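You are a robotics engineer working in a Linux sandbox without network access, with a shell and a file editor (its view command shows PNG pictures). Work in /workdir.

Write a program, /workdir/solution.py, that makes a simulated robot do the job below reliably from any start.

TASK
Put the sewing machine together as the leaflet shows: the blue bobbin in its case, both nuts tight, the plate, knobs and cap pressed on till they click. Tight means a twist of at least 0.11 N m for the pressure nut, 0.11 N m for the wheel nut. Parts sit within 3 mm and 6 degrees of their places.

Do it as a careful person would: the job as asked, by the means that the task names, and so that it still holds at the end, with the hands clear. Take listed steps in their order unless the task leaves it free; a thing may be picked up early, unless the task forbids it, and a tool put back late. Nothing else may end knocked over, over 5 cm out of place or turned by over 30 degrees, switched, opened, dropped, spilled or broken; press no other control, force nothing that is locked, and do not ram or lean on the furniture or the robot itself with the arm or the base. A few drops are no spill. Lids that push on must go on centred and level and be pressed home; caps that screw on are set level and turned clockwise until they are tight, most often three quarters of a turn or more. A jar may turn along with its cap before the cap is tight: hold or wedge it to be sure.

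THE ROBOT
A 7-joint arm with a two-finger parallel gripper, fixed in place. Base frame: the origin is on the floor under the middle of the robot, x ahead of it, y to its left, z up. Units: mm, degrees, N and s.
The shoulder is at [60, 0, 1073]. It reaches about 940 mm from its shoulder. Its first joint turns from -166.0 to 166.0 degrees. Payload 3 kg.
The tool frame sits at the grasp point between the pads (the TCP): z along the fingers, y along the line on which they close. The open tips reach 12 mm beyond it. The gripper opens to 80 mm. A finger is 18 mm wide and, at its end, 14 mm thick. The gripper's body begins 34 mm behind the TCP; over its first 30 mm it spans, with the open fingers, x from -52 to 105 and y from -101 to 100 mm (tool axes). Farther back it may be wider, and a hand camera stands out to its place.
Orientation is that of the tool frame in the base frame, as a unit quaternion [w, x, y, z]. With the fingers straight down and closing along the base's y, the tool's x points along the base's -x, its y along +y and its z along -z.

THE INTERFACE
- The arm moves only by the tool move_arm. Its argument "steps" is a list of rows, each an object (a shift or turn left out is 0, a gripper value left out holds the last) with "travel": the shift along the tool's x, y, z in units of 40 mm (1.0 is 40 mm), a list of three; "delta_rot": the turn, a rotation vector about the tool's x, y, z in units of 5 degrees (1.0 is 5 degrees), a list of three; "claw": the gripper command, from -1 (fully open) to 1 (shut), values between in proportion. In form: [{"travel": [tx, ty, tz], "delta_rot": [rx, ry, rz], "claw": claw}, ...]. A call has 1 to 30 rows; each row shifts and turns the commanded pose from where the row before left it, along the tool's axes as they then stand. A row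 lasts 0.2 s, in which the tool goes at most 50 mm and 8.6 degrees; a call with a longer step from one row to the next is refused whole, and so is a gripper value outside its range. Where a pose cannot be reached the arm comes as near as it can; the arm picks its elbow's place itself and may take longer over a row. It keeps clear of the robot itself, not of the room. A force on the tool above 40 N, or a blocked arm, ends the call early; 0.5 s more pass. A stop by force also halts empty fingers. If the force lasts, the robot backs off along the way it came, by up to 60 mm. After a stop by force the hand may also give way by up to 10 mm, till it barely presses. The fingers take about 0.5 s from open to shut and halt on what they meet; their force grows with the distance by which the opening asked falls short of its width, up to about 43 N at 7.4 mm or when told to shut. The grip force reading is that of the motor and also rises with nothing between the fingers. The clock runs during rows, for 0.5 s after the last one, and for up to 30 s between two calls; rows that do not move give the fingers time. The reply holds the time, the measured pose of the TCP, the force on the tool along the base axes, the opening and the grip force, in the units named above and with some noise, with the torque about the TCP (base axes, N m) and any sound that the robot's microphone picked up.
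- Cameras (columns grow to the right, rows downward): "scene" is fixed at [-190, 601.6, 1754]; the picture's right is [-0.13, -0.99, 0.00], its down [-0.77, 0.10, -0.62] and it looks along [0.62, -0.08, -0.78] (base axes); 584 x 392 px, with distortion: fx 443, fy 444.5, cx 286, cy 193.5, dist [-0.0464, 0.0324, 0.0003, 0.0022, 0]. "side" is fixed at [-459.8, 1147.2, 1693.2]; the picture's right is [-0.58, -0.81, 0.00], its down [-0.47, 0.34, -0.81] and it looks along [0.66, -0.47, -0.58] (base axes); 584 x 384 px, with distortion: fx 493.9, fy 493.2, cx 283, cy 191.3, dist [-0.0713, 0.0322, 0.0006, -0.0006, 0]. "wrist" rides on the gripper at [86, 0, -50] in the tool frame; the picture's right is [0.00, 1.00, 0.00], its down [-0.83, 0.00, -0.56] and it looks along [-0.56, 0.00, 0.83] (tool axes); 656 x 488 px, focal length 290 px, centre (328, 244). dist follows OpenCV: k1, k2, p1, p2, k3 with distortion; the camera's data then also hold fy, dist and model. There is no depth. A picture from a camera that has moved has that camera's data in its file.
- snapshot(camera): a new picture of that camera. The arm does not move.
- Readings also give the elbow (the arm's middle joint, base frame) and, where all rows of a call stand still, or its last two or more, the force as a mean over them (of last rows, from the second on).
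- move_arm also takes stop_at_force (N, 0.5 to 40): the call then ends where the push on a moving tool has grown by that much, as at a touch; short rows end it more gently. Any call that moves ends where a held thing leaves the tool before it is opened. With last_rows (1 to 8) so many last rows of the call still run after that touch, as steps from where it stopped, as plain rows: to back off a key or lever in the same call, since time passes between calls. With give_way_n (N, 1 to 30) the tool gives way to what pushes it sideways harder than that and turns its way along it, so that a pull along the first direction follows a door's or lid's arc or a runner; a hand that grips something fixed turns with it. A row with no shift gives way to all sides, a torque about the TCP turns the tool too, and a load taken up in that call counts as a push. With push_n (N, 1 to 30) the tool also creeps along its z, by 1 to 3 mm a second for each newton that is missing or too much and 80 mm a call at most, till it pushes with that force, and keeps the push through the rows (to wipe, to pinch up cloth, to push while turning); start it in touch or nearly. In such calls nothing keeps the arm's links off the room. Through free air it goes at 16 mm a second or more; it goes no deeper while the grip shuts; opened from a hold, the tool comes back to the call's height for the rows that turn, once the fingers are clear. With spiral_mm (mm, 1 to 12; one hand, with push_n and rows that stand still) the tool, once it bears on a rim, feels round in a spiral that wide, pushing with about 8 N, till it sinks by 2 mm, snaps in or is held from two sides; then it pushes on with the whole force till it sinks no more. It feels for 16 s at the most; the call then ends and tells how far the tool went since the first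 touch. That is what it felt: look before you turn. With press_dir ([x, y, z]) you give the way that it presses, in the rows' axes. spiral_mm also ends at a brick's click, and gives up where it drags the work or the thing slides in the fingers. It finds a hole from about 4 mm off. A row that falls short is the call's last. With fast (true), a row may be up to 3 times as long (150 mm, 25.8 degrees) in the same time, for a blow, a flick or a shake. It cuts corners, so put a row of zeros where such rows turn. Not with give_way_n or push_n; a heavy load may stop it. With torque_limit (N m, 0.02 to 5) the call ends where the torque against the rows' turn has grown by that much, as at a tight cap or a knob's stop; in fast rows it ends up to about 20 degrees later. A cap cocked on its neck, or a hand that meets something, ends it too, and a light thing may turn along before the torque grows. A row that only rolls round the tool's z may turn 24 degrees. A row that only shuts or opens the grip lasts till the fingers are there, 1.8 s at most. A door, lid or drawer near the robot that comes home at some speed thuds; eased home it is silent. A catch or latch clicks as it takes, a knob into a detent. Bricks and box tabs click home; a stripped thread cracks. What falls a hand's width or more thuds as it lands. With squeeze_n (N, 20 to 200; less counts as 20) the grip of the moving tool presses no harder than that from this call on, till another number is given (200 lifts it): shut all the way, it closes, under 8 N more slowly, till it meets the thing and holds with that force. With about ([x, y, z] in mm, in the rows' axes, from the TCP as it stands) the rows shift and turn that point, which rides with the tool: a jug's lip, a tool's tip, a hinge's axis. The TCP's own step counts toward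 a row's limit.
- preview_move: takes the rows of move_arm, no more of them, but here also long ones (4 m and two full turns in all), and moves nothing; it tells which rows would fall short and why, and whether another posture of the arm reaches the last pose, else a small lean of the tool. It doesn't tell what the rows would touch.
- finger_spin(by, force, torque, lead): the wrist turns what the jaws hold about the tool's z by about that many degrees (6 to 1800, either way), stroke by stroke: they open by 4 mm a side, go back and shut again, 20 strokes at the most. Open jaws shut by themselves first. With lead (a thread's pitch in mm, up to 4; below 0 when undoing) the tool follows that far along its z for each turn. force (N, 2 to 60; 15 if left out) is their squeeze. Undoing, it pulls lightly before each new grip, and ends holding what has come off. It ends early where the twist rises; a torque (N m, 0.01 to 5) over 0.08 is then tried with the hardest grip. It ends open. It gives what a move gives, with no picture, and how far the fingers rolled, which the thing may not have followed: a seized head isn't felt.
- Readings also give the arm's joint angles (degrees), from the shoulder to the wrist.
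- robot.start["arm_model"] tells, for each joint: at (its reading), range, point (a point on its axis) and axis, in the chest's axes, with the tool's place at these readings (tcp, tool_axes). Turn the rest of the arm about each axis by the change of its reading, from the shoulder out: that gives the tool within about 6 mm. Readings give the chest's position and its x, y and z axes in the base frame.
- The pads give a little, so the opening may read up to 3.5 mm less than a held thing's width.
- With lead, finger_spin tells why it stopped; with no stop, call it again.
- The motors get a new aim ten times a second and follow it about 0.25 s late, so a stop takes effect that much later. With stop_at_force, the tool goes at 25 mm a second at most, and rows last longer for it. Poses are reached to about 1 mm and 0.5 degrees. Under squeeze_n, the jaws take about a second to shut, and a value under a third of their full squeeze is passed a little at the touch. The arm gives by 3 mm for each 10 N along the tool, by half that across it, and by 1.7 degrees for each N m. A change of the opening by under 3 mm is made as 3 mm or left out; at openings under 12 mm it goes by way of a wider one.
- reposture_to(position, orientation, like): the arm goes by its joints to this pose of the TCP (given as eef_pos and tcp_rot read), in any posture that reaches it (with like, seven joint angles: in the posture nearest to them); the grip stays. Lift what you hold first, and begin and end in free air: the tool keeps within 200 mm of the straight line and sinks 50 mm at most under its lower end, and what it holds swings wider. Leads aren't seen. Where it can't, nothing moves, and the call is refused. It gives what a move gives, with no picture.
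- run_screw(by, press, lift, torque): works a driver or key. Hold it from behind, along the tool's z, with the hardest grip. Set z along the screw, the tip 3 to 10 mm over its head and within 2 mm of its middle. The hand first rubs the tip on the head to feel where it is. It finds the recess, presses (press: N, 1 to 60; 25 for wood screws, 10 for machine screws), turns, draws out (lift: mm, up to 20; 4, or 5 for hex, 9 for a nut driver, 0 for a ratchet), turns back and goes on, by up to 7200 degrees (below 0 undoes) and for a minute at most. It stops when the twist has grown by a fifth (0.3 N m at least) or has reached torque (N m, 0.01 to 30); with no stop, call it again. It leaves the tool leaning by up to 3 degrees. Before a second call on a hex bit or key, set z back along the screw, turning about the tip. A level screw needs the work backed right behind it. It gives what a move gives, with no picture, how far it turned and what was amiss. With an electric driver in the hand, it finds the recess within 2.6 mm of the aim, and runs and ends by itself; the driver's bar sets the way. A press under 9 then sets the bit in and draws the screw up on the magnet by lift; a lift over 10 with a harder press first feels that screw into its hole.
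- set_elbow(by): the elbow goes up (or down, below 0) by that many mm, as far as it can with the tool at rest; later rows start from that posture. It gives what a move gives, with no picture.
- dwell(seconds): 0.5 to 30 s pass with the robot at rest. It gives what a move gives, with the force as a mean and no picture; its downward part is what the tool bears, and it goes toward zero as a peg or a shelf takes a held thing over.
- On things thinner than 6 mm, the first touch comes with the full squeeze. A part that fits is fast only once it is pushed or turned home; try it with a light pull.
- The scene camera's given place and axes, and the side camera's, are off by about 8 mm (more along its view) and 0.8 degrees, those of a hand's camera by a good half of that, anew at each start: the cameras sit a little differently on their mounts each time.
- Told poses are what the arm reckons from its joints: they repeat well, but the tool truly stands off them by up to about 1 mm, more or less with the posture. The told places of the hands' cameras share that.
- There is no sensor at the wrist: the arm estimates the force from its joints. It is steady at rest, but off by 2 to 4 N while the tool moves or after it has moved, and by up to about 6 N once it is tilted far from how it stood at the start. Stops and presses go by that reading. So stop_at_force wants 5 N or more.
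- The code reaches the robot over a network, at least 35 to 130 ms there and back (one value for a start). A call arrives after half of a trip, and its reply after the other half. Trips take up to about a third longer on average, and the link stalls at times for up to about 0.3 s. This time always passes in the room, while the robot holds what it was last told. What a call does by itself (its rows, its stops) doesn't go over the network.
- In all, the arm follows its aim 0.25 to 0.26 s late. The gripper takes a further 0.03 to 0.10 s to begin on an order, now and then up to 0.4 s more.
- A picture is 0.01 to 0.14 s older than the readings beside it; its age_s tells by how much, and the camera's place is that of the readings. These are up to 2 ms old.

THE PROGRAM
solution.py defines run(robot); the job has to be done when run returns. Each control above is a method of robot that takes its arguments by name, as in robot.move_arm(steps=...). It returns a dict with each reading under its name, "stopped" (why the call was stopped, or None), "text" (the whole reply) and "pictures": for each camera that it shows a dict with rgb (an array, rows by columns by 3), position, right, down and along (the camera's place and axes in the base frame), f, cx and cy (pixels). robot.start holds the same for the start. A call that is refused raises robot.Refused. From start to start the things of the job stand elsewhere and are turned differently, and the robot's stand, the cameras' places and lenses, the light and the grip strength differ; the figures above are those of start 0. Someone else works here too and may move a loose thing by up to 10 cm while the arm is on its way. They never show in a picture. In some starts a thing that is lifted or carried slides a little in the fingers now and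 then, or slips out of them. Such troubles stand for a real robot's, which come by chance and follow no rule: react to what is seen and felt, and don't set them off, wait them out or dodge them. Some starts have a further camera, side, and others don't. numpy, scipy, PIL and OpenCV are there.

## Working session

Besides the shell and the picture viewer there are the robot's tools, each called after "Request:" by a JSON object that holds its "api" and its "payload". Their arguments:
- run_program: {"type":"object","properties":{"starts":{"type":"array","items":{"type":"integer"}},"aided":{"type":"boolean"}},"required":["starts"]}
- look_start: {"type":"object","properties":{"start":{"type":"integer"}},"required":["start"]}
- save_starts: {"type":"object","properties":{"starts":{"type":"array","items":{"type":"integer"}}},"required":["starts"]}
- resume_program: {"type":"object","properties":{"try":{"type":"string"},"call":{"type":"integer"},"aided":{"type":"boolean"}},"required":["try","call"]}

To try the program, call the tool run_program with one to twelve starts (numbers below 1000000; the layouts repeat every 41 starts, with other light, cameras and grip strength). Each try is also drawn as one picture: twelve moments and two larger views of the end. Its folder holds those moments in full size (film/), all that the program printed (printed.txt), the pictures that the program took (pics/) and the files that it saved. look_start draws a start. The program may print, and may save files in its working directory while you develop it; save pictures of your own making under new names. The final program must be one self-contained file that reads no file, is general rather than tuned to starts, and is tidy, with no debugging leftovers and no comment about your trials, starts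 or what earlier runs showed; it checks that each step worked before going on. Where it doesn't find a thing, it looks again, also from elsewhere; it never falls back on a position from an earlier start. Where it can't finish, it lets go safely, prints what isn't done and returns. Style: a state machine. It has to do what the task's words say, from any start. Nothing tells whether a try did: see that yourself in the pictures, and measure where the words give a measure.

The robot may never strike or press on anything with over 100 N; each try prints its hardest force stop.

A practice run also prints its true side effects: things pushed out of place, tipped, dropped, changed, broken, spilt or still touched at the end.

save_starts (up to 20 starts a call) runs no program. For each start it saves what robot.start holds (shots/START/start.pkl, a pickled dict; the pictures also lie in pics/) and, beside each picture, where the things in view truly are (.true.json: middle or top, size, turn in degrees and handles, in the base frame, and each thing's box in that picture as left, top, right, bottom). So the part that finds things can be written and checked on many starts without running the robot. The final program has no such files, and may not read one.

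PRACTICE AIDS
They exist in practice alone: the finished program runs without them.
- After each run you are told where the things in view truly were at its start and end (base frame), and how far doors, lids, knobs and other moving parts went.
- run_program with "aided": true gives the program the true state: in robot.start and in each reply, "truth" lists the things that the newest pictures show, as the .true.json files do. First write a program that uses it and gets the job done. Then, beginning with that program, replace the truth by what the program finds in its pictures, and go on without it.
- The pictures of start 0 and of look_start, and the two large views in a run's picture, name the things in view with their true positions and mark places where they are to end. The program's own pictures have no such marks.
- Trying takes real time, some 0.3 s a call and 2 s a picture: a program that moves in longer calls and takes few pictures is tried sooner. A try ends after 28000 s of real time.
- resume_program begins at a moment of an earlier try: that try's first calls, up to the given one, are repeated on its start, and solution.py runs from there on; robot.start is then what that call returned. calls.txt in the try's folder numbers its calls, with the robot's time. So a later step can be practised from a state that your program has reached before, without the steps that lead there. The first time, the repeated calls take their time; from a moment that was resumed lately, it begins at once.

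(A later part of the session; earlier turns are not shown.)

View /tmp/a.png

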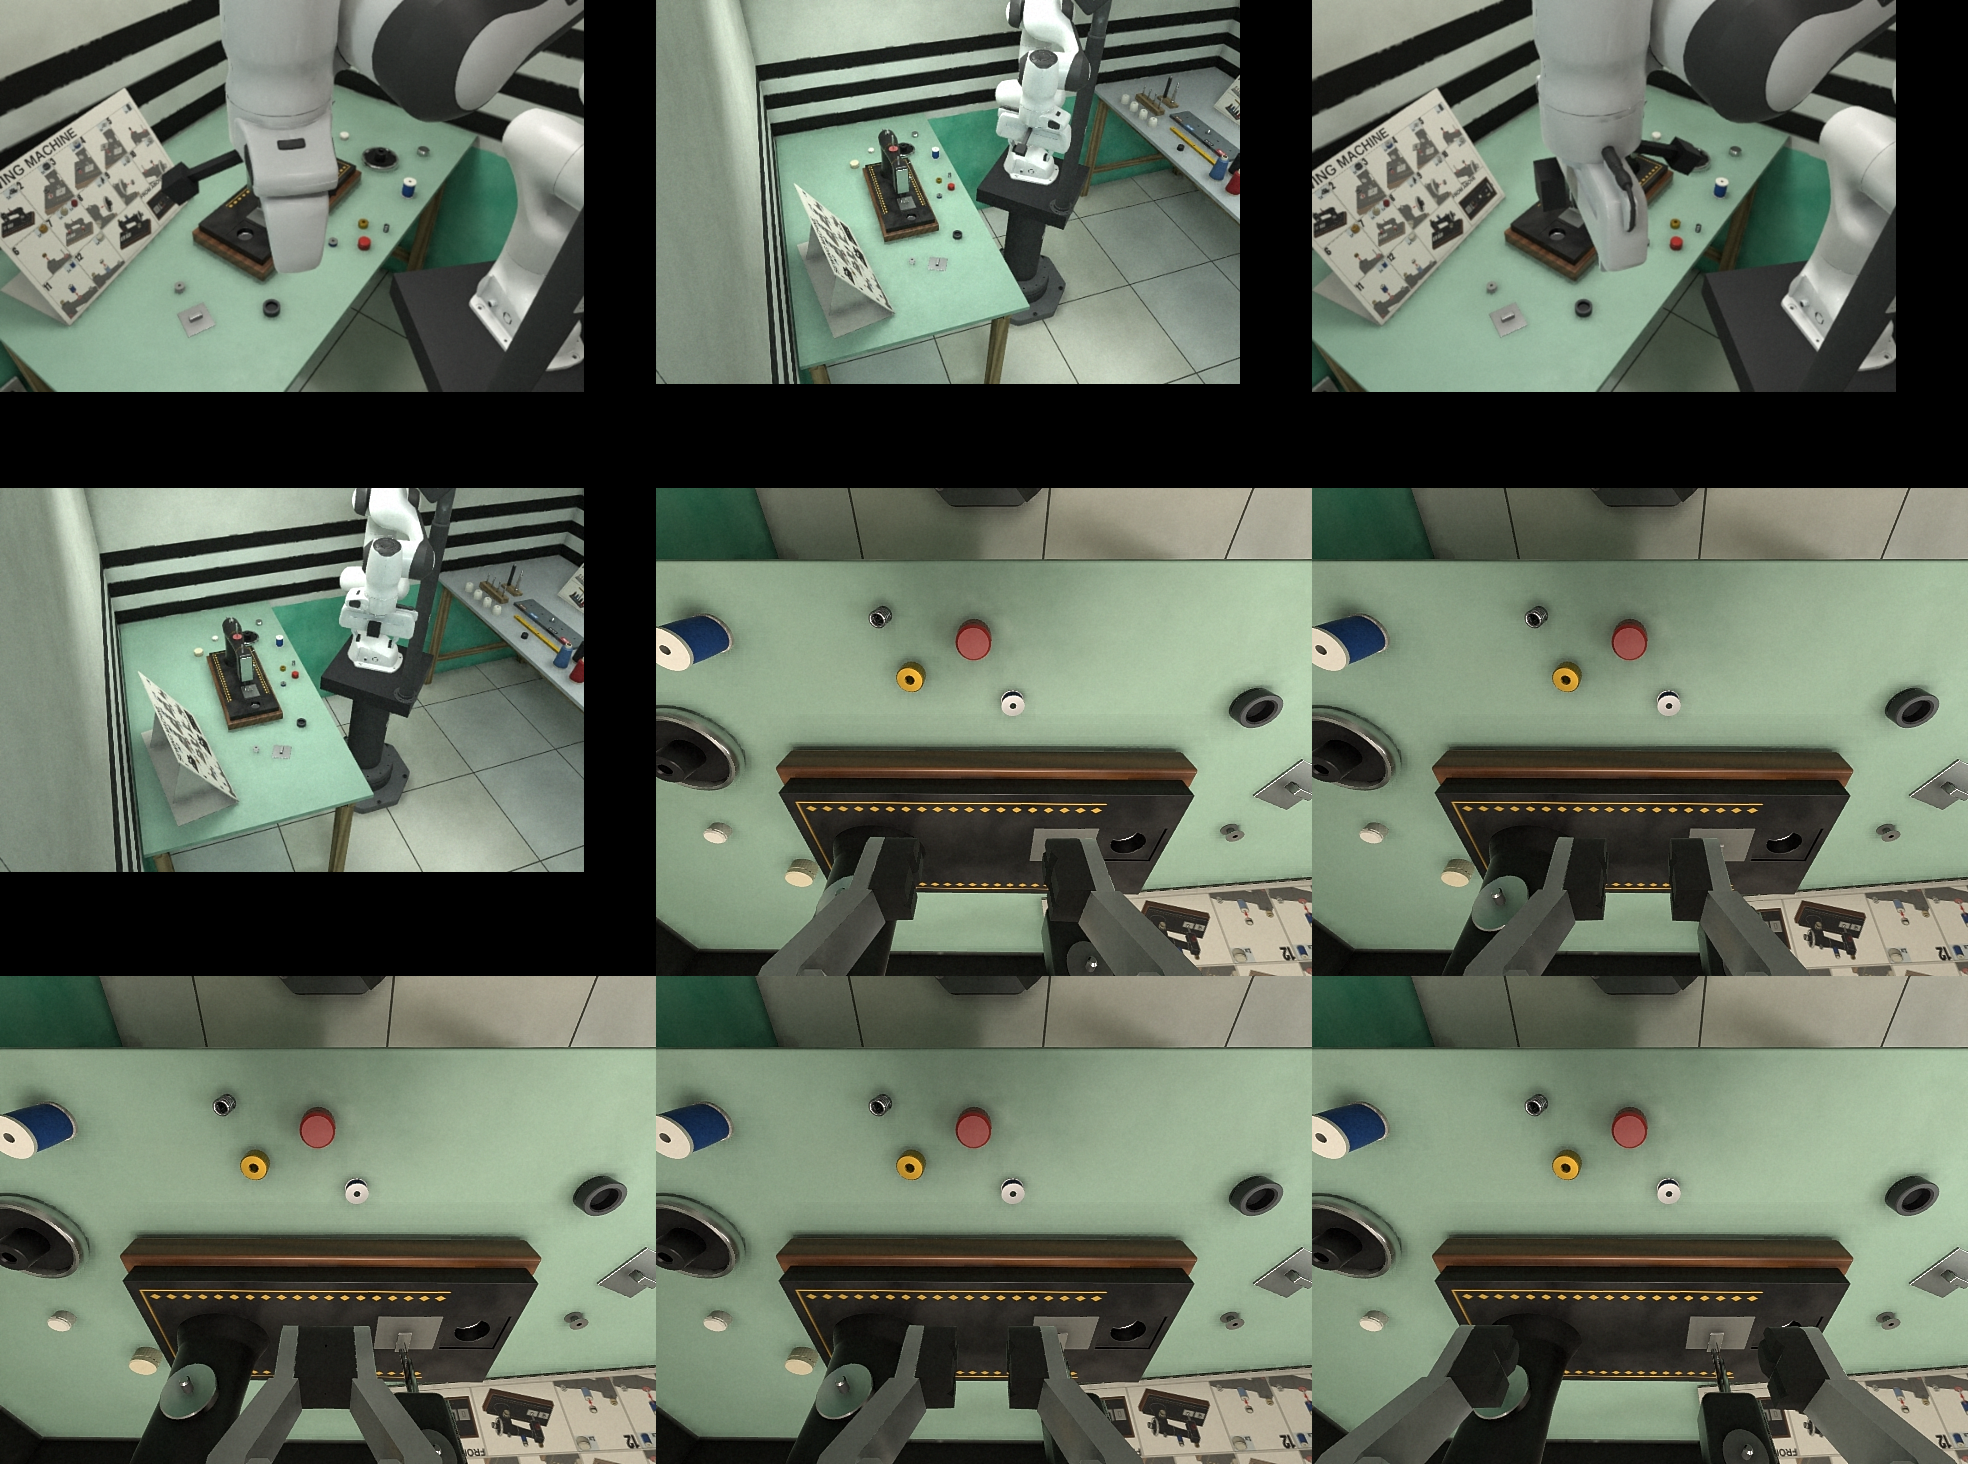

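```bash
cd /workdir; ls; ls dev runs; wc -l dev/*.py; cat dev/base.py dev/kin.py dev/col.py
```

```text
dev
pics
runs
shots
solution.py
start0
dev:
ba0.py
ba1.py
ba2.py
base.py
coarse.pkl
coarse.py
col.py
e1.py
e2.py
e3.py
e4.py
ef.py
geo.py
kin.py
lay.pkl
mont.py
pl.py
reach.py
views24.pkl

runs:
004_start9
005_start24
006_start24
007_start24
008_start24
   15 dev/ba0.py
   47 dev/ba1.py
   11 dev/ba2.py
   50 dev/base.py
   47 dev/coarse.py
   40 dev/col.py
   18 dev/e1.py
   44 dev/e2.py
   46 dev/e3.py
   13 dev/e4.py
   47 dev/ef.py
   23 dev/geo.py
   32 dev/kin.py
   10 dev/mont.py
   17 dev/pl.py
   18 dev/reach.py
  478 total
import numpy as np, cv2, json, pickle, time
from scipy.spatial.transform import Rotation as Rot
def unit(v):
    v=np.asarray(v,float); return v/np.linalg.norm(v)
def q2R(q): return Rot.from_quat([q[1],q[2],q[3],q[0]]).as_matrix()
def R2q(R):
    q=Rot.from_matrix(R).as_quat(); return [float(q[3]),float(q[0]),float(q[1]),float(q[2])]
def rv(v): return Rot.from_rotvec(np.radians(np.asarray(v,float))).as_matrix()
def frame(z,x):
    z=unit(z); x=unit(np.asarray(x,float)-z*np.dot(x,z)); return np.array([x,np.cross(z,x),z]).T
CAM_P=np.array([86.,0,-50]); CAM_R=np.array([[0,1,0],[-0.8275,0,-0.5615],[-0.5615,0,0.8275]]).T
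class Arm:
    def __init__(s,robot):
        s.r=robot; s.last=robot.start; s.log=[]; s.n=0
    @property
    def p(s): return np.array(s.last['eef_pos'])
    @property
    def R(s): return q2R(s.last['tcp_rot'])
    def rows(s,p,R,step=40,ang=7,p0=None,R0=None):
        p0=s.p if p0 is None else p0; R0=s.R if R0 is None else R0
        w=Rot.from_matrix(R0.T@R).as_rotvec(degrees=True)
        n=int(max(1,np.ceil(np.linalg.norm(p-p0)/step),np.ceil(np.linalg.norm(w)/ang)))
        out=[]
        for i in range(n):
            Ri=R0@rv(w*i/n)
            out.append({'travel':list(map(float,Ri.T@(p-p0)/n/40)),'delta_rot':list(map(float,w/n/5))})
        return out
    def move(s,rows,**k):
        s.last=s.r.move_arm(steps=rows,**k); return s.last
    def goto(s,p,R=None,claw=None,step=40,**k):
        R=s.R if R is None else R; p=np.asarray(p,float)
        rows=s.rows(p,R,step)
        if claw is not None: rows[0]['claw']=claw
        for i in range(0,len(rows),30):
            s.move(rows[i:i+30],**k)
            if s.last['stopped']: break
        e=np.linalg.norm(s.p-p); a=np.degrees(Rot.from_matrix(s.R.T@R).magnitude())
        print('goto',np.round(p),'err %.1f %.1f'%(e,a),s.last['stopped'],s.last['joint angles'],s.last['ft_force'],'t',s.last['time'])
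        return e<5 and a<3
    def snap(s,name='',cam='wrist'):
        d=s.r.snapshot(camera=cam); pic=d['pictures'][cam]
        s.log.append({'name':name,'cam':cam,'pic':pic,'p':s.p,'R':s.R,'q':s.last['joint angles'],'w':s.last['grip_width'],'truth':d.get('truth')})
        return d
    def save(s): pickle.dump(s.log,open('log.pkl','wb'))
def lookat(eye,tgt,xhint):
    """tool pose for which the wrist camera is at eye and looks at tgt; xhint: direction of picture's up"""
    a=unit(np.asarray(tgt,float)-eye); up=unit(np.asarray(xhint,float)-a*np.dot(xhint,a)); d=-up
    Rc=np.array([np.cross(d,a),d,a]).T
    u,_,vt=np.linalg.svd(Rc@CAM_R.T); R=u@vt
    return np.asarray(eye,float)-R@CAM_P,R
class Kin:
    """Forward and inverse kinematics from the arm model."""
    def __init__(s,start):
        m=start['arm_model']; c=np.array(start['chest position'])
        s.q0=np.array(m['at']); s.lim=np.array(m['range']); s.pt=np.array(m['point'])+c
        s.ax=np.array([unit(a) for a in m['axis']]); s.tcp=np.array(m['tcp'])+c
        u,_,vt=np.linalg.svd(np.array(m['tool_axes']).T); s.Rt=u@vt
        s.K=np.array([[[0,-a[2],a[1]],[a[2],0,-a[0]],[-a[1],a[0],0]] for a in s.ax]); s.K2=s.K@s.K
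    def fk(s,q):
        d=np.radians(np.asarray(q)-s.q0)
        Rs=np.eye(3)+np.sin(d)[:,None,None]*s.K+(1-np.cos(d))[:,None,None]*s.K2
        R=np.eye(3); t=np.zeros(3); P=np.empty((7,3)); A=np.empty((7,3))
        for i in range(7):
            P[i]=R@s.pt[i]+t; A[i]=R@s.ax[i]
            R=R@Rs[i]; t=P[i]-R@s.pt[i]
        return R@s.tcp+t,R@s.Rt,P,A
    def ik(s,p,R,q,margin=3,iters=80):
        q=np.array(q,float)
        for it in range(iters):
            pp,RR,P,A=s.fk(q)
            e=np.r_[p-pp,200*cv2.Rodrigues(R@RR.T)[0].ravel()]
            if np.abs(e).max()<0.1 and it>2: return q
            J=np.r_[np.cross(A,pp-P).T,200*A.T]
            e*=min(1,100/np.linalg.norm(e))
            dq=np.degrees(J.T@np.linalg.solve(J@J.T+100*np.eye(6),e))
            if it<2:
                n=np.linalg.svd(J)[2][-1]; dq+=n*np.clip(-0.3*n[2]*q[2],-3,3)
            free=~(((q<=s.lim[:,0]+margin)&(dq<0))|((q>=s.lim[:,1]-margin)&(dq>0)))
            if not free.all():
                J=J*free; dq=np.degrees(J.T@np.linalg.solve(J@J.T+100*np.eye(6),e))
            q=np.clip(q+dq,s.lim[:,0]+margin,s.lim[:,1]-margin)
        return None
def arm_spheres():
    S=[]  # link (number of joints before it), centre at zero readings relative to the shoulder, radius
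    for z in (100,170,240): S.append((3,0,0,z,60))
    for y in (-55,0,55): S.append((3,82.5,y,316,60))
    for z in (390,440,490): S.append((5,0,0,z,60))
    S+= [(5,0,25,540,52),(5,0,60,580,45),(5,0,80,620,40),(5,0,85,660,42),(5,0,70,700,58)]
    S+= [(6,0,0,700,56),(6,-45,0,700,52),(6,-88,0,680,52),(6,-88,0,730,50)]
    T=[(0,0,-135,47),(0,0,-112,47),(0,60,-125,26),(0,-60,-125,26),(86,0,-55,24),(68,0,-78,14),(50,0,-98,14)]
    for y in (-78,-52,-26,0,26,52,78): T+=[(0,y,-59,27),(0,y,-80,33)]
    S+=[(7,x-88,y,z+907,r) for x,y,z,r in T]
    return np.array(S,float)
SPH=arm_spheres()
def link_frames(K,q):
    d=np.radians(np.asarray(q)-K.q0)
    Rs=np.eye(3)+np.sin(d)[:,None,None]*K.K+(1-np.cos(d))[:,None,None]*K.K2
    R=np.eye(3); t=np.zeros(3); RR=[R];TT=[t]
    for i in range(7):
        P=R@K.pt[i]+t; R=R@Rs[i]; t=P-R@K.pt[i]; RR.append(R);TT.append(t)
    return np.array(RR),np.array(TT)
def spheres(K,q):
    li=SPH[:,0].astype(int)
    if not hasattr(K,'loc'):
        R,T=link_frames(K,[0]*7); K.loc=np.einsum('nji,nj->ni',R[li],SPH[:,1:4]+K.pt[0]-T[li])
    R,T=link_frames(K,q); C=np.einsum('nij,nj->ni',R[li],K.loc)+T[li]
    p,Rt,_,_=K.fk(q)
    F=np.array([[0,s*y,z] for s in(-1,1) for y,z in ((47,2),(49,-12),(55,-26))])@Rt.T+p
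    return np.r_[C,F],np.r_[SPH[:,4],[11]*6]
BOXES=np.array([[-600,660,-275,460,-50,0],[-205,205,-100,100,0,50],[-110,-45,-45,32,0,290],[-50,165,-40,40,150,290],[75,175,-62,50,0,260],[160,225,-8,8,190,235],[-545,-90,130,400,0,270],[640,900,-900,900,0,2000],[-900,900,450,900,0,2000]],float)
def clearance(K,q,c,Rm):
    C,r=spheres(K,q); C=(C-c)@Rm
    d=np.maximum(np.maximum(BOXES[None,:,0::2]-C[:,None],C[:,None]-BOXES[None,:,1::2]),0)
    return (np.linalg.norm(d,axis=2)-r[:,None]).min()
def path_ok(K,q,p,R,c,Rm):
    p0,R0,_,_=K.fk(q); w=Rot.from_matrix(R0.T@R).as_rotvec(degrees=True)
    n=int(max(1,np.linalg.norm(p-p0)/30,np.linalg.norm(w)/8)); cl=1e9
    for i in range(1,n+1):
        q=K.ik(p0+(p-p0)*i/n,R0@rv(w*i/n),q)
        if q is None: return None,-1
        cl=min(cl,clearance(K,q,c,Rm))
    return q,cl
```

```bash
cd /workdir; cat dev/coarse.py dev/ba2.py dev/e4.py dev/geo.py dev/mont.py
```

```text
exec(open('dev/base.py').read())
import sys; sys.path.insert(0,'dev')
from geo import Cam
from mont import *
FELT=np.array([24,0,228.])
def model():
    xs=np.linspace(-100,165,12)
    gold=np.array([[x,s*70,55] for x in xs for s in(-1,1)],float)
    dark=np.array([[x,s*45,55] for x in np.linspace(-175,175,9) for s in(-1,1)]+[[x,0,195] for x in(-80,-10,50,90,140)]+[[-180,y,55] for y in (-75,75)]+[[-135,y,55] for y in (-75,75)],float)
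    wood=np.array([[x,s*96,27] for x in np.linspace(-190,190,10) for s in(-1,1)]+[[s*201,y,27] for y in(-70,-25,25,70) for s in(-1,1)],float)
    tab=np.array([[x,s*125,0] for x in np.linspace(-200,200,9) for s in(-1,1)]+[[s*230,y,0] for y in(-80,-25,25,80) for s in(-1,1)],float)
    return gold,dark,wood,tab
def maps(rgb):
    f=cv2.GaussianBlur(rgb.astype(np.float32),(0,0),1.0); r,g,b=np.moveaxis(f,2,0); v=f.mean(2)+12
    gold=np.clip(((r+g)/2-b)/v*4,0,1)*(r>g*.98); dark=np.clip((105-v)/35,0,1)*(np.abs(g-r)<14)
    wood=np.clip((r-g)/v*7,0,1); tab=np.clip((g-r)/v*9,0,1)*(v>60)
    return gold,dark,wood,tab
def find(pic):
    cam=Cam(pic); rgb=pic['rgb']; f=cv2.GaussianBlur(rgb.astype(np.float32),(0,0),.8); r,g,b=np.moveaxis(f,2,0)
    red=((r-g>0.13*r+6)&(b>g*.8)&(r>b+8)).astype(np.uint8)
    n,lab,st,ce=cv2.connectedComponentsWithStats(red); M=maps(rgb); out=[]; H,W=red.shape
    for k in range(1,n):
        d=cam.ray(ce[k])
        if d[2]>-.15 or st[k,4]<6: continue
        P=cam.onz(ce[k],730+228); px=pic['f']/np.linalg.norm(P-cam.p)
        if not 12<max(st[k,2:4])/px<60: continue
        best=(-1,)
        for yaw in range(-180,180,2):
            R=rv([0,0,yaw]); sc=[]
            for m,pts in zip(M,model_):
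                uv=np.round(cam.proj((pts-FELT)@R.T+P)).astype(int); ok=(uv>=0).all(1)&(uv[:,0]<W)&(uv[:,1]<H)
                sc.append(m[uv[ok,1],uv[ok,0]].sum()/len(pts))
            s=np.prod(np.array(sc)+.03)**.25
            if s>best[0]: best=(s,yaw,P-R@FELT,np.round(sc,2))
        out.append(best)
    return sorted(out,key=lambda o:-o[0])
model_=model()
if __name__=='__main__':
  np.set_printoptions(suppress=True,precision=0)
  res={}
  for s in range(44):
    st=pickle.load(open(f'shots/{s}/start.pkl','rb')); line=f'{s:2d}'
    for c,p in st['pictures'].items():
        o=find(p); line+=f' | {c[:2]} '+(f'{o[0][0]:.2f} {o[0][1]:4d} {o[0][2][:2]} ({o[1][0] if len(o)>1 else 0:.2f})' if o else '-')
        if o: res.setdefault(s,[]).append((c,)+o[0])
    print(line)
  pickle.dump(res,open('dev/coarse.pkl','wb'))
exec(open('dev/ba1.py').read().split("if __name__=='__main__':\n  for")[0])
h,m,mp,it,r,obs=solve('tcp',False)
V={}
for i in ids:
    p,R=campose(L[i],h,'tcp')
    Rw=rv([0,0,-45+mp[2]]); o=c+[mp[0],mp[1],m[3]-55]
    p=Rw.T@(p-o); R=Rw.T@R
    G=grid([m[0],15.2,67,55])[[x[0] for x in obs[i]]]; uv=np.array([x[1] for x in obs[i]])
    x=least_squares(lambda x:np.r_[(proj(G,p+x[:3],R@rv(x[3:]))-uv).ravel()/.1,x[:3]/.25,x[3:]/.02],np.zeros(6),loss='soft_l1').x
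    V[i]=(L[i]['pic']['rgb'],p+x[:3],R@rv(x[3:]))
pickle.dump(V,open('dev/views24.pkl','wb'))
def run(robot):
    A=Arm(robot); K=Kin(robot.start)
    cam=robot.start['pictures']['scene']; a,d,r=cam['along'],cam['down'],cam['right']
    def go(p,R,seed):
        q=K.ik(p,R,seed,iters=400)
        if q is None: print('no ik'); return
        try: A.last=robot.reposture_to(position=list(map(float,p)),orientation=R2q(R),like=list(map(float,q)))
        except robot.Refused as e: print(e); return
        A.snap('hand','scene')
    t=cam['position']+a*330
    for x,j7 in ((r,0),(a,-90),(-r,-180),(-a,90)):
        R=frame(d,x); go(t+d*60,R,[120,0,0,100,0,90,j7])
    A.save()
import numpy as np, cv2, json, pickle
from scipy.spatial.transform import Rotation as Rot
def unit(v):
    v=np.asarray(v,float); return v/np.linalg.norm(v)
class Cam:
    def __init__(s,d):
        s.p=np.array(d['position'],float); s.R=np.array([d['right'],d['down'],d['along']],float).T
        u,_,vt=np.linalg.svd(s.R); s.R=u@vt
        s.K=np.array([[d['f'],0,d['cx']],[0,d.get('fy',d['f']),d['cy']],[0,0,1.]]); s.dist=np.array(d.get('dist',[0]*5),float)
    def ray(s,uv):
        n=cv2.undistortPoints(np.array(uv,float).reshape(-1,1,2),s.K,s.dist).reshape(-1,2)
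        d=np.c_[n,np.ones(len(n))]@s.R.T
        return (d/np.linalg.norm(d,axis=1)[:,None]).squeeze()
    def proj(s,P):
        Q=(np.atleast_2d(P)-s.p)@s.R
        return cv2.projectPoints(Q,np.zeros(3),np.zeros(3),s.K,s.dist)[0].reshape(-1,2).squeeze()
    def onz(s,uv,z):
        d=s.ray(uv); return s.p+d*((z-s.p[2])/d[...,2:3])
def tri(cams,uvs):
    A=np.zeros((3,3));b=np.zeros(3)
    for c,uv in zip(cams,uvs):
        d=c.ray(uv);M=np.eye(3)-np.outer(d,d);A+=M;b+=M@c.p
    return np.linalg.solve(A,b)
import pickle,sys
from PIL import Image, ImageDraw
def mont(ims,cols,scale=1,labels=None,out='/tmp/a.png'):
    ims=[Image.fromarray(i) if not isinstance(i,Image.Image) else i for i in ims]
    W=int(max(i.size[0] for i in ims)*scale);H=int(max(i.size[1] for i in ims)*scale)
    M=Image.new('RGB',(W*cols,H*((len(ims)+cols-1)//cols))); D=ImageDraw.Draw(M)
    for k,i in enumerate(ims):
        M.paste(i.resize((int(i.size[0]*scale),int(i.size[1]*scale)),Image.BICUBIC),((k%cols)*W,(k//cols)*H))
        if labels: D.text(((k%cols)*W+3,(k//cols)*H+3),str(labels[k]),fill=(255,255,0))
    M.save(out)
```

View /workdir/start0/pics/000_scene.png

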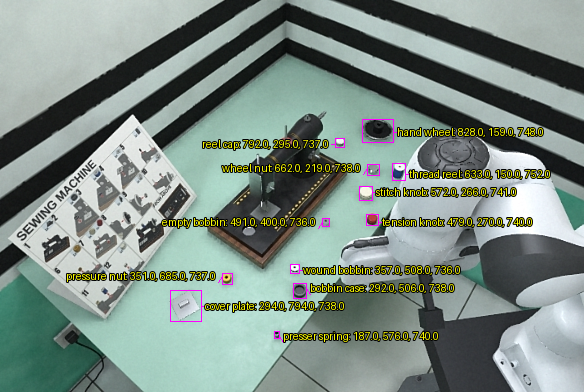

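```bash
cd /workdir; cat dev/ba0.py dev/ba1.py dev/ef.py dev/pl.py dev/e3.py; cat shots/24/pics/*wrist*.true.json | head -c 3000; python -c "
import pickle
s=pickle.load(open('shots/24/start.pkl','rb'))
print(s['text']); print(s['arm_model'])"
```

```text
exec(open('dev/base.py').read())
import sys; sys.path.insert(0,'dev')
from mont import *
from geo import Cam,tri
np.set_printoptions(suppress=True,precision=2,linewidth=170)
L=pickle.load(open('runs/006_start24/log.pkl','rb'))
Rm=rv([0,0,-45]); c=np.array([403,410,730.])
def rect(l,z,x0=-230,x1=230,y0=-110,y1=110,s=2):
    cam=Cam(l['pic']); X,Y=np.meshgrid(np.arange(x0,x1,1/s),np.arange(y1,y0,-1/s))
    P=np.stack([X,Y,0*X+z],-1).reshape(-1,3)@Rm.T+c
    uv=cam.proj(P).reshape(*X.shape,2).astype(np.float32)
    return cv2.remap(l['pic']['rgb'],uv[...,0],uv[...,1],cv2.INTER_CUBIC)
if __name__=='__main__':
    ids=[2,5,6,7,8,11,13,19]
    mont([rect(L[i],45) for i in ids],2,1,ids)
exec(open('dev/ba0.py').read().split("if __name__")[0])
from scipy.optimize import least_squares
ids=[2,5]+list(range(6,30))
def campose(l,h,src):
    pic=l['pic']; Rc=Cam(pic).R
    if src=='cam': p=np.array(pic['position'])
    else: p=l['p']+Rc@CAM_R.T@np.array([86.4,0,-50.8])
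    return p+Rc@h[:3],Rc@rv(h[3:6])
def proj(P,p,R,f=290.1,cx=328,cy=244,k=0):
    Q=(P-p)@R; n=Q[...,:2]/Q[...,2:]; n=n*(1+k*(n**2).sum(-1,keepdims=True)); return n*f+[cx,cy]
g=np.arange(-7,7.01,.5); GX,GY=np.meshgrid(g,g)
def grid(m): return np.array([[m[0]+m[1]*i,s*m[2],m[3]] for s in(-1,1) for i in range(19)])
def world(P,mp): return P@rv([mp[3],mp[4],-45+mp[2]]).T+c+[mp[0],mp[1],0]
def detect(l,h,m,mp,S,src):
    p,R=campose(l,h,src); im=l['pic']['rgb'].astype(np.float32); y=im[...,0]-im[...,2]
    out=[]
    for k,P in enumerate(grid(m)):
        gx=np.arange(-7-S,7.01+S,.5); gy=np.arange(-6-S,6.01+S,.5); X,Y=np.meshgrid(gx,gy)
        uv=proj(world(np.stack([X,Y,0*X],-1)+P,mp),p,R).astype(np.float32)
        if uv.min()<0 or uv[...,0].max()>655 or uv[...,1].max()>487: continue
        pa=cv2.remap(y,uv[...,0],uv[...,1],cv2.INTER_CUBIC)
        tx,ty=np.meshgrid(np.arange(-7,7.01,.5),np.arange(-6,6.01,.5))
        T=cv2.GaussianBlur((np.abs(tx)/5.5+np.abs(ty)/4<1).astype(np.float32),(0,0),1.6)
        r=cv2.matchTemplate(pa,T,cv2.TM_CCOEFF_NORMED); j,i=np.unravel_index(r.argmax(),r.shape)
        if r[j,i]<0.8 or i in(0,r.shape[1]-1) or j in (0,r.shape[0]-1): continue
        sub=lambda a,b,c_:(a-c_)/(2*(a-2*b+c_))
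        d=np.array([(i+sub(*r[j,i-1:i+2]))*.5-S,(j+sub(*r[j-1:j+2,i]))*.5-S,0])
        out.append((k,proj(world(P+d,mp),p,R),r[j,i]))
    return out
def solve(src,free_int=True,tilt=False):
    h=np.array([1.6,-1.9,6,-.1,-.2,-.3]); m=np.array([-107,15.2,67,55.]); mp=np.zeros(5); it=np.array([290.1,328,244,0])
    for S in (3,2,2):
        obs={i:detect(L[i],h,m,mp,S,src) for i in ids}; obs={i:o for i,o in obs.items() if len(o)>2}
        def res(x,flat=True):
            h=x[:6]; mm=np.r_[m[0],x[6:9]]; mp=x[9:14]*[1,1,1,tilt,tilt]; G=world(grid(mm),mp); it=x[14:] if free_int else [290.1,328,244,0]
            r={i:proj(G[[o[0] for o in ob]],*campose(L[i],h,src),*it)-np.array([o[1] for o in ob]) for i,ob in obs.items()}
            return np.concatenate(list(r.values())).ravel() if flat else r
        x=least_squares(res,np.r_[h,m[1:],mp,it],loss='soft_l1',f_scale=.3).x
        h=x[:6]; m=np.r_[m[0],x[6:9]]; mp=x[9:14]*[1,1,1,tilt,tilt]; it=x[14:] if free_int else it
    print(src,'h',h,'m',m,'mp',mp,'int',it,'rms',np.sqrt((res(x)**2).mean()),np.median(np.abs(res(x))))
    return h,m,mp,it,res(x,False),obs
if __name__=='__main__':
  for src in('cam','tcp'):
    solve(src,False)
    solve(src,True,True)
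    h,m,mp,it,r,obs=solve(src)
  for i in r: print(i,len(r[i]),r[i].mean(0),r[i].std(0))
exec(open('dev/pl.py').read())
from scipy.optimize import least_squares
from scipy.ndimage import map_coordinates
def edges(im,uv,n,S):
    t=np.arange(-S-1,S+1.01,.25); P=uv[:,None]+n[:,None]*t[:,None]
    pr=cv2.remap(im,P[...,0].astype(np.float32),P[...,1].astype(np.float32),cv2.INTER_CUBIC)
    g=np.linalg.norm(pr[:,4:]-pr[:,:-4],axis=2); g=g[:,1:-1]; tt=t[3:-3]
    k=g[:,1:-1].argmax(1)+1; r=np.arange(len(k)); a,b,c=g[r,k-1],g[r,k],g[r,k+1]
    ok=(b>=a)&(b>=c)&(b>14)&(uv.min(1)>3)&(uv[:,0]<652)&(uv[:,1]<484)
    return uv+n*(tt[k]+.25*(a-c)/(2*np.minimum(a-2*b+c,-1e-6)))[:,None],ok
def fit(fn,x,views,name):
    x=np.array(x,float)
    for S in (3,2,1.25,1.25):
        ob=[]
        for i in views:
            im,p,R=V[i]; P,T=fn(x,p); uv=proj(P,p,R); t=proj(P+T*.1,p,R)-uv; t/=np.linalg.norm(t,axis=1)[:,None]; n=t[:,::-1]*[1,-1]
            e,ok=edges(im.astype(np.float32),uv,n,S); ob.append((p,R,e,n,ok))
        f=lambda x:np.concatenate([((proj(fn(x,p)[0],p,R)-e)*n).sum(1)[ok] for p,R,e,n,ok in ob])
        s=least_squares(f,x,loss='cauchy',f_scale=.3); x=s.x
    print(name,x,len(s.fun),np.median(np.abs(s.fun)).round(2))
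a=np.linspace(0,2*np.pi,60,endpoint=False); E=np.eye(3)
def circ(k):
    u,v=E[(k+1)%3],E[(k+2)%3]
    return lambda x,p:(x[:3]+x[3]*(np.outer(np.cos(a),u)+np.outer(np.sin(a),v)),np.outer(-np.sin(a),u)+np.outer(np.cos(a),v))
def cyl(k,lo,hi):
    def fn(x,p):
        C=np.insert(x[:2],k,0)+np.outer(np.linspace(lo,hi,12),E[k]); w=np.cross(E[k],C-p); w/=np.linalg.norm(w,axis=1)[:,None]
        return np.r_[C+w*x[2],C-w*x[2]],np.tile(E[k],(24,1))
    return fn
fit(circ(2),[-154.3,-12,52,18],[2,5,8,9,10,11,12,13,28],'well')
fit(circ(1),[-76.5,-28,165,16],[11,12,13,7,24,27,21],'tension disc')
fit(circ(1),[114.5,-36,125,22],[12,13,14,15,16,17,7,21,24,11],'stitch disc')
fit(circ(2),[24.5,0,227,16],[2,5,6,8,17,20,21,22,23,24,25,26,28,29],'felt')
fit(circ(2),[117.5,0,240,9],[17,20,21,22,23,24,25,26,19,18],'collar')
fit(cyl(2,238,262),[-79.3,8,3],[11,12,13,24,25,27,28,29,22,21,7],'presser')
fit(cyl(2,245,280),[24.5,0,3],[11,21,22,24,25,26,27,28,29,19,18,17,7],'reelpin')
fit(cyl(2,243,251),[117.5,0,2.5],[14,17,18,19,21,22,24,25,26,12],'winder')
fit(cyl(0,172,192),[0,200,6],[15,17,18,19,20,21,22,24,25,7,2],'shaft')
fit(cyl(0,200,206),[0,200,4],[15,17,18,19,20,21,22,24,25,7,2],'shaft thread')
fit(cyl(1,-39,-31),[-76.5,165,3],[11,13,24,27,21,28,29,18,22,5],'tension pin')
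fit(cyl(1,-47,-40),[114.5,125,3.5],[11,12,13,14,16,17,18,19,20,21,22,23,24],'stitch pin')
def rectf(x,p):
    t=np.linspace(-.8,.8,12); o=np.ones(12)
    P=np.r_[np.c_[t*x[3],o*x[4]],np.c_[t*x[3],-o*x[4]],np.c_[o*x[3],t*x[4]],np.c_[-o*x[3],t*x[4]]]
    return np.c_[P,np.zeros(48)]+x[:3],np.repeat(E[[0,0,1,1]],12,0)
fit(rectf,[-83,-12,55.2,33,29],[2,5,7,9,10,11,12,13,14,16,8],'needle plate')
fit(rectf,[0,0,55,190,90],[2,5,7,9,10,11,12,13,14,16,8,19],'bed')
exec(open('dev/base.py').read())
import sys; sys.path.insert(0,'dev')
from mont import *
np.set_printoptions(suppress=True,precision=2,linewidth=170)
V=pickle.load(open('dev/views24.pkl','rb'))
def proj(P,p,R):
    Q=(P-p)@R; return Q[...,:2]/Q[...,2:]*290.1+[328,244]
def plane(i,ax,val,a0,a1,b0,b1,s=8,gam=.6,tick=10):
    im,p,R=V[i] if not isinstance(i,tuple) else i
    A,B=np.meshgrid(a0+(np.arange(int((a1-a0)*s))+.5)/s,b1-(np.arange(int((b1-b0)*s))+.5)/s); C=0*A+val
    P=np.stack({'z':[A,B,C],'y':[A,C,B],'x':[C,A,B]}[ax],-1); uv=proj(P,p,R).astype(np.float32)
    o=cv2.remap(im,uv[...,0],uv[...,1],cv2.INTER_CUBIC); o=(255*(o/255.)**gam).astype(np.uint8)
    for a in range(int(np.ceil(a0/tick))*tick,int(a1),tick):
        x=int((a-a0)*s); o[::4,x]=(0,255,255); cv2.putText(o,str(a),(x+2,o.shape[0]-4),0,.38,(255,255,0))
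    for b in range(int(np.ceil((b0+.01)/tick))*tick,int(b1),tick):
        y=int((b1-b)*s); o[y,::4]=(0,255,255); cv2.putText(o,str(b),(2,y-2),0,.38,(255,255,0))
    return o
np.set_printoptions(suppress=True,precision=2,linewidth=200)
Rm=rv([0,0,-45]); c=np.array([403,410,730.])
W=lambda p:c+Rm@np.array(p,float); D=lambda p:Rm@np.array(p,float)
def run(robot):
    A=Arm(robot); K=Kin(robot.start)
    def rep(q):
        p,R,_,_=K.fk(q); t=A.last['time']; q0=np.array(A.last['joint angles'])
        try: A.last=robot.reposture_to(position=list(map(float,p)),orientation=R2q(R),like=list(map(float,q)))
        except robot.Refused as e: print('refused',q,e); return
        print('rep',np.array(q),'dq',np.array(A.last['joint angles'])-q,'dp',A.p-p,'dt %.1f'%(A.last['time']-t),'maxmove',np.abs(q0-q).max(),A.last['stopped'],A.last['ft_force'],A.last['ft_torque'])
    rep([50,-20,0,110,0,90,0]); print(A.last['text'])
    rep([50,-20,0,110,0,90,-180])
    rep([20,-20,30,110,20,60,-90])
    rep([80,-20,-40,120,-90,60,0])
    rep([80,-10,0,110,0,80,80])
    rep([0,-10,0,110,0,80,-200])
    rep([50,-20,0,110,0,90,0])
    rep([51,-20,0,110,0,90,0])
    # hand in front of the scene camera
    cam=robot.start['pictures']['scene']; t=cam['position']+cam['along']*480
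    for z,x in (([0,0,-1],[0,1,0]),([0,0,-1],[0.15,-1,0])):
        R=frame(z,x); q=K.ik(t-[0,0,60],R,[100,-10,0,110,0,80,0 if x[1]>0 else 60],iters=300)
        if q is not None: rep(q); A.snap('hand','scene'); A.snap('hand','side')
    rep([50,-20,0,110,0,90,0])
    # fine positioning
    R=frame([0,0,-1],D([0,-1,0])); p=W([0,-200,200]); q=K.ik(p,R,A.last['joint angles'],iters=300); rep(q)
    def show(n): print(n,'dp',A.p-p,'dR',Rot.from_matrix(R.T@A.R).as_rotvec(degrees=True),A.last['ft_force'],A.last['ft_torque'],A.last['time'],A.last['joint angles'])
    show('rep')
    for i in range(2): A.last=robot.dwell(seconds=.5); show('dwell')
    for i in range(3): A.move([{}]); show('zero')
    for i in range(4): A.move(A.rows(p,R)); show('corr')
    for d in ([.3,0,0],[.3,0,0],[0,.3,0],[0,.3,0],[0,0,.3],[0,0,.3],[0,0,-.6],[-.6,-.6,0],[0,0,30],[0,0,-30],[30,0,0],[-30,0,0]):
        A.move([{'travel':[x/40 for x in d]}]); show(d)
    for i in range(3): A.move(A.rows(p,R)); show('corr')
    for i in range(3):
        A.move([{'delta_rot':[0,0,1]}]*2); show('roll')
    for i in range(3):
        A.move([{'delta_rot':[0,0,-1]}]*2); show('roll-')
    for i in range(4):
        A.move([{'delta_rot':[.7,0,.7]}]*2); show('cone')
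    for i in range(4):
        A.move([{'delta_rot':[-.7,0,-.7]}]*2); show('cone-')
    for cl in (0,.5,1,.6,-1):
        A.move([{'claw':cl}]); print(cl,A.last['grip_width'],A.last['gripper_force'],A.last['time']); A.snap('claw')
    print(robot.preview_move(steps=[{'travel':[-30,0,0]}]))
    A.save()
{"time_s": 0.0, "things": [{"name": "bobbin case", "centre": [119.0, 477.0, 738.0], "size": [35.0, 35.0, 16.0], "yaw": -115.0, "tilt": 0, "foot_top_z": [730.0, 746.0], "box": [313, 15, 337, 45]}, {"name": "wound bobbin", "centre": [275.0, 317.0, 736.0], "size": [21.0, 21.0, 12.0], "yaw": 88.0, "tilt": 0, "foot_top_z": [730.0, 741.0], "box": [229, 132, 243, 145]}, {"name": "presser spring", "centre": [296.0, 188.0, 740.0], "size": [13.0, 13.0, 20.0], "yaw": 79.0, "tilt": 0, "foot_top_z": [730.0, 750.0], "box": [160, 146, 172, 156]}, {"name": "hand wheel", "centre": [553.0, 122.0, 748.0], "size": [104.0, 104.0, 36.0], "yaw": -140.0, "tilt": 0, "foot_top_z": [730.0, 766.0], "box": [149, 243, 196, 280]}, {"name": "thread reel", "centre": [409.0, 96.0, 752.0], "size": [31.0, 31.0, 44.0], "yaw": 155.0, "tilt": 0, "foot_top_z": [730.0, 774.0], "box": [120, 198, 149, 222]}, {"name": "empty bobbin", "centre": [201.0, 654.0, 736.0], "size": [21.0, 21.0, 12.0], "yaw": -79.0, "tilt": 0, "foot_top_z": [730.0, 741.0], "box": [426, 85, 441, 100]}, {"name": "cover plate", "centre": [121.0, 624.0, 738.0], "size": [60.0, 56.0, 16.0], "yaw": -159.0, "tilt": 0, "foot_top_z": [730.0, 746.0], "box": [401, 0, 446, 62]}, {"name": "pressure nut", "centre": [320.0, 235.0, 737.0], "size": [23.0, 23.0, 14.0], "yaw": 108.0, "tilt": 0, "foot_top_z": [730.0, 744.0], "box": [188, 156, 204, 171]}, {"name": "tension knob", "centre": [257.0, 251.0, 740.0], "size": [28.0, 28.0, 20.0], "yaw": -166.0, "tilt":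 0, "foot_top_z": [730.0, 750.0], "box": [185, 119, 206, 138]}, {"name": "stitch knob", "centre": [678.0, 308.0, 741.0], "size": [38.0, 38.0, 22.0], "yaw": 118.0, "tilt": 0, "foot_top_z": [730.0, 752.0], "box": [260, 298, 268, 310]}, {"name": "wheel nut", "centre": [569.0, -7.0, 738.0], "size": [32.0, 32.0, 17.0], "yaw": 54.0, "tilt": 0, "foot_top_z": [730.0, 747.0], "box": [111, 260, 129, 275]}, {"name": "reel cap", "centre": [675.0, 189.0, 737.0], "size": [26.0, 26.0, 15.0], "yaw": -156.0, "tilt": 0, "foot_top_z": [730.0, 745.0]}, {"name": "sewing machine", "centre": [403.0, 410.0, 872.0], "size": [410.0, 200.0, 284.0], "yaw": -45.0, "tilt": 0, "foot_top_z": [730.0, 1014.0], "box": [192, 84, 407, 330]}]}time: 0.0
eef_pos: [223.7, 483.5, 1223.7]
tcp_rot: [0.0, 0.0, 1.0, 0.0]
ft_force: [0.0, 0.0, 0.0]
ft_torque: [0.0, 0.0, 0.0]
grip_width: 79.9
gripper_force: 0.1
joint angles: [70.3, -9.2, 1.0, 106.6, 0.1, 82.6, 71.2]
elbow: [69.0, 30.1, 1397.9]
chest position: [0.0, 0.0, 1073.0]
chest axes: [[1.0, 0.0, 0.0], [0.0, 1.0, 0.0], [0.0, 0.0, 1.0]]
{'at': [70.25, -9.2, 0.96, 106.56, 0.13, 82.63, 71.18], 'range': [[-164.0, 164.0], [-99.0, 99.0], [-164.0, 164.0], [6.0, 174.0], [-164.0, 164.0], [-33.0, 179.0], [-209.0, 119.0]], 'point': [[60.0, 0.0, 0.0], [60.0, 0.0, 0.0], [42.9, -47.5, 311.9], [69.1, 29.6, 325.1], [195.2, 400.1, 357.7], [195.2, 400.1, 357.7], [223.6, 483.4, 250.7]], 'axis': [[0.0, 0.0, 1.0], [-0.9412, 0.3379, 0.0], [-0.054, -0.1504, 0.9871], [-0.9467, 0.3222, -0.0027], [0.3199, 0.9387, -0.1282], [-0.9466, 0.3225, -0.0005], [0.0004, -0.0001, -1.0]], 'slides': [False, False, False, False, False, False, False], 'tcp': [223.7, 483.4, 150.7], 'tool_axes': [[-1.0, 0.0, -0.0004], [0.0, 1.0, -0.0001], [0.0004, -0.0001, -1.0]]}
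```

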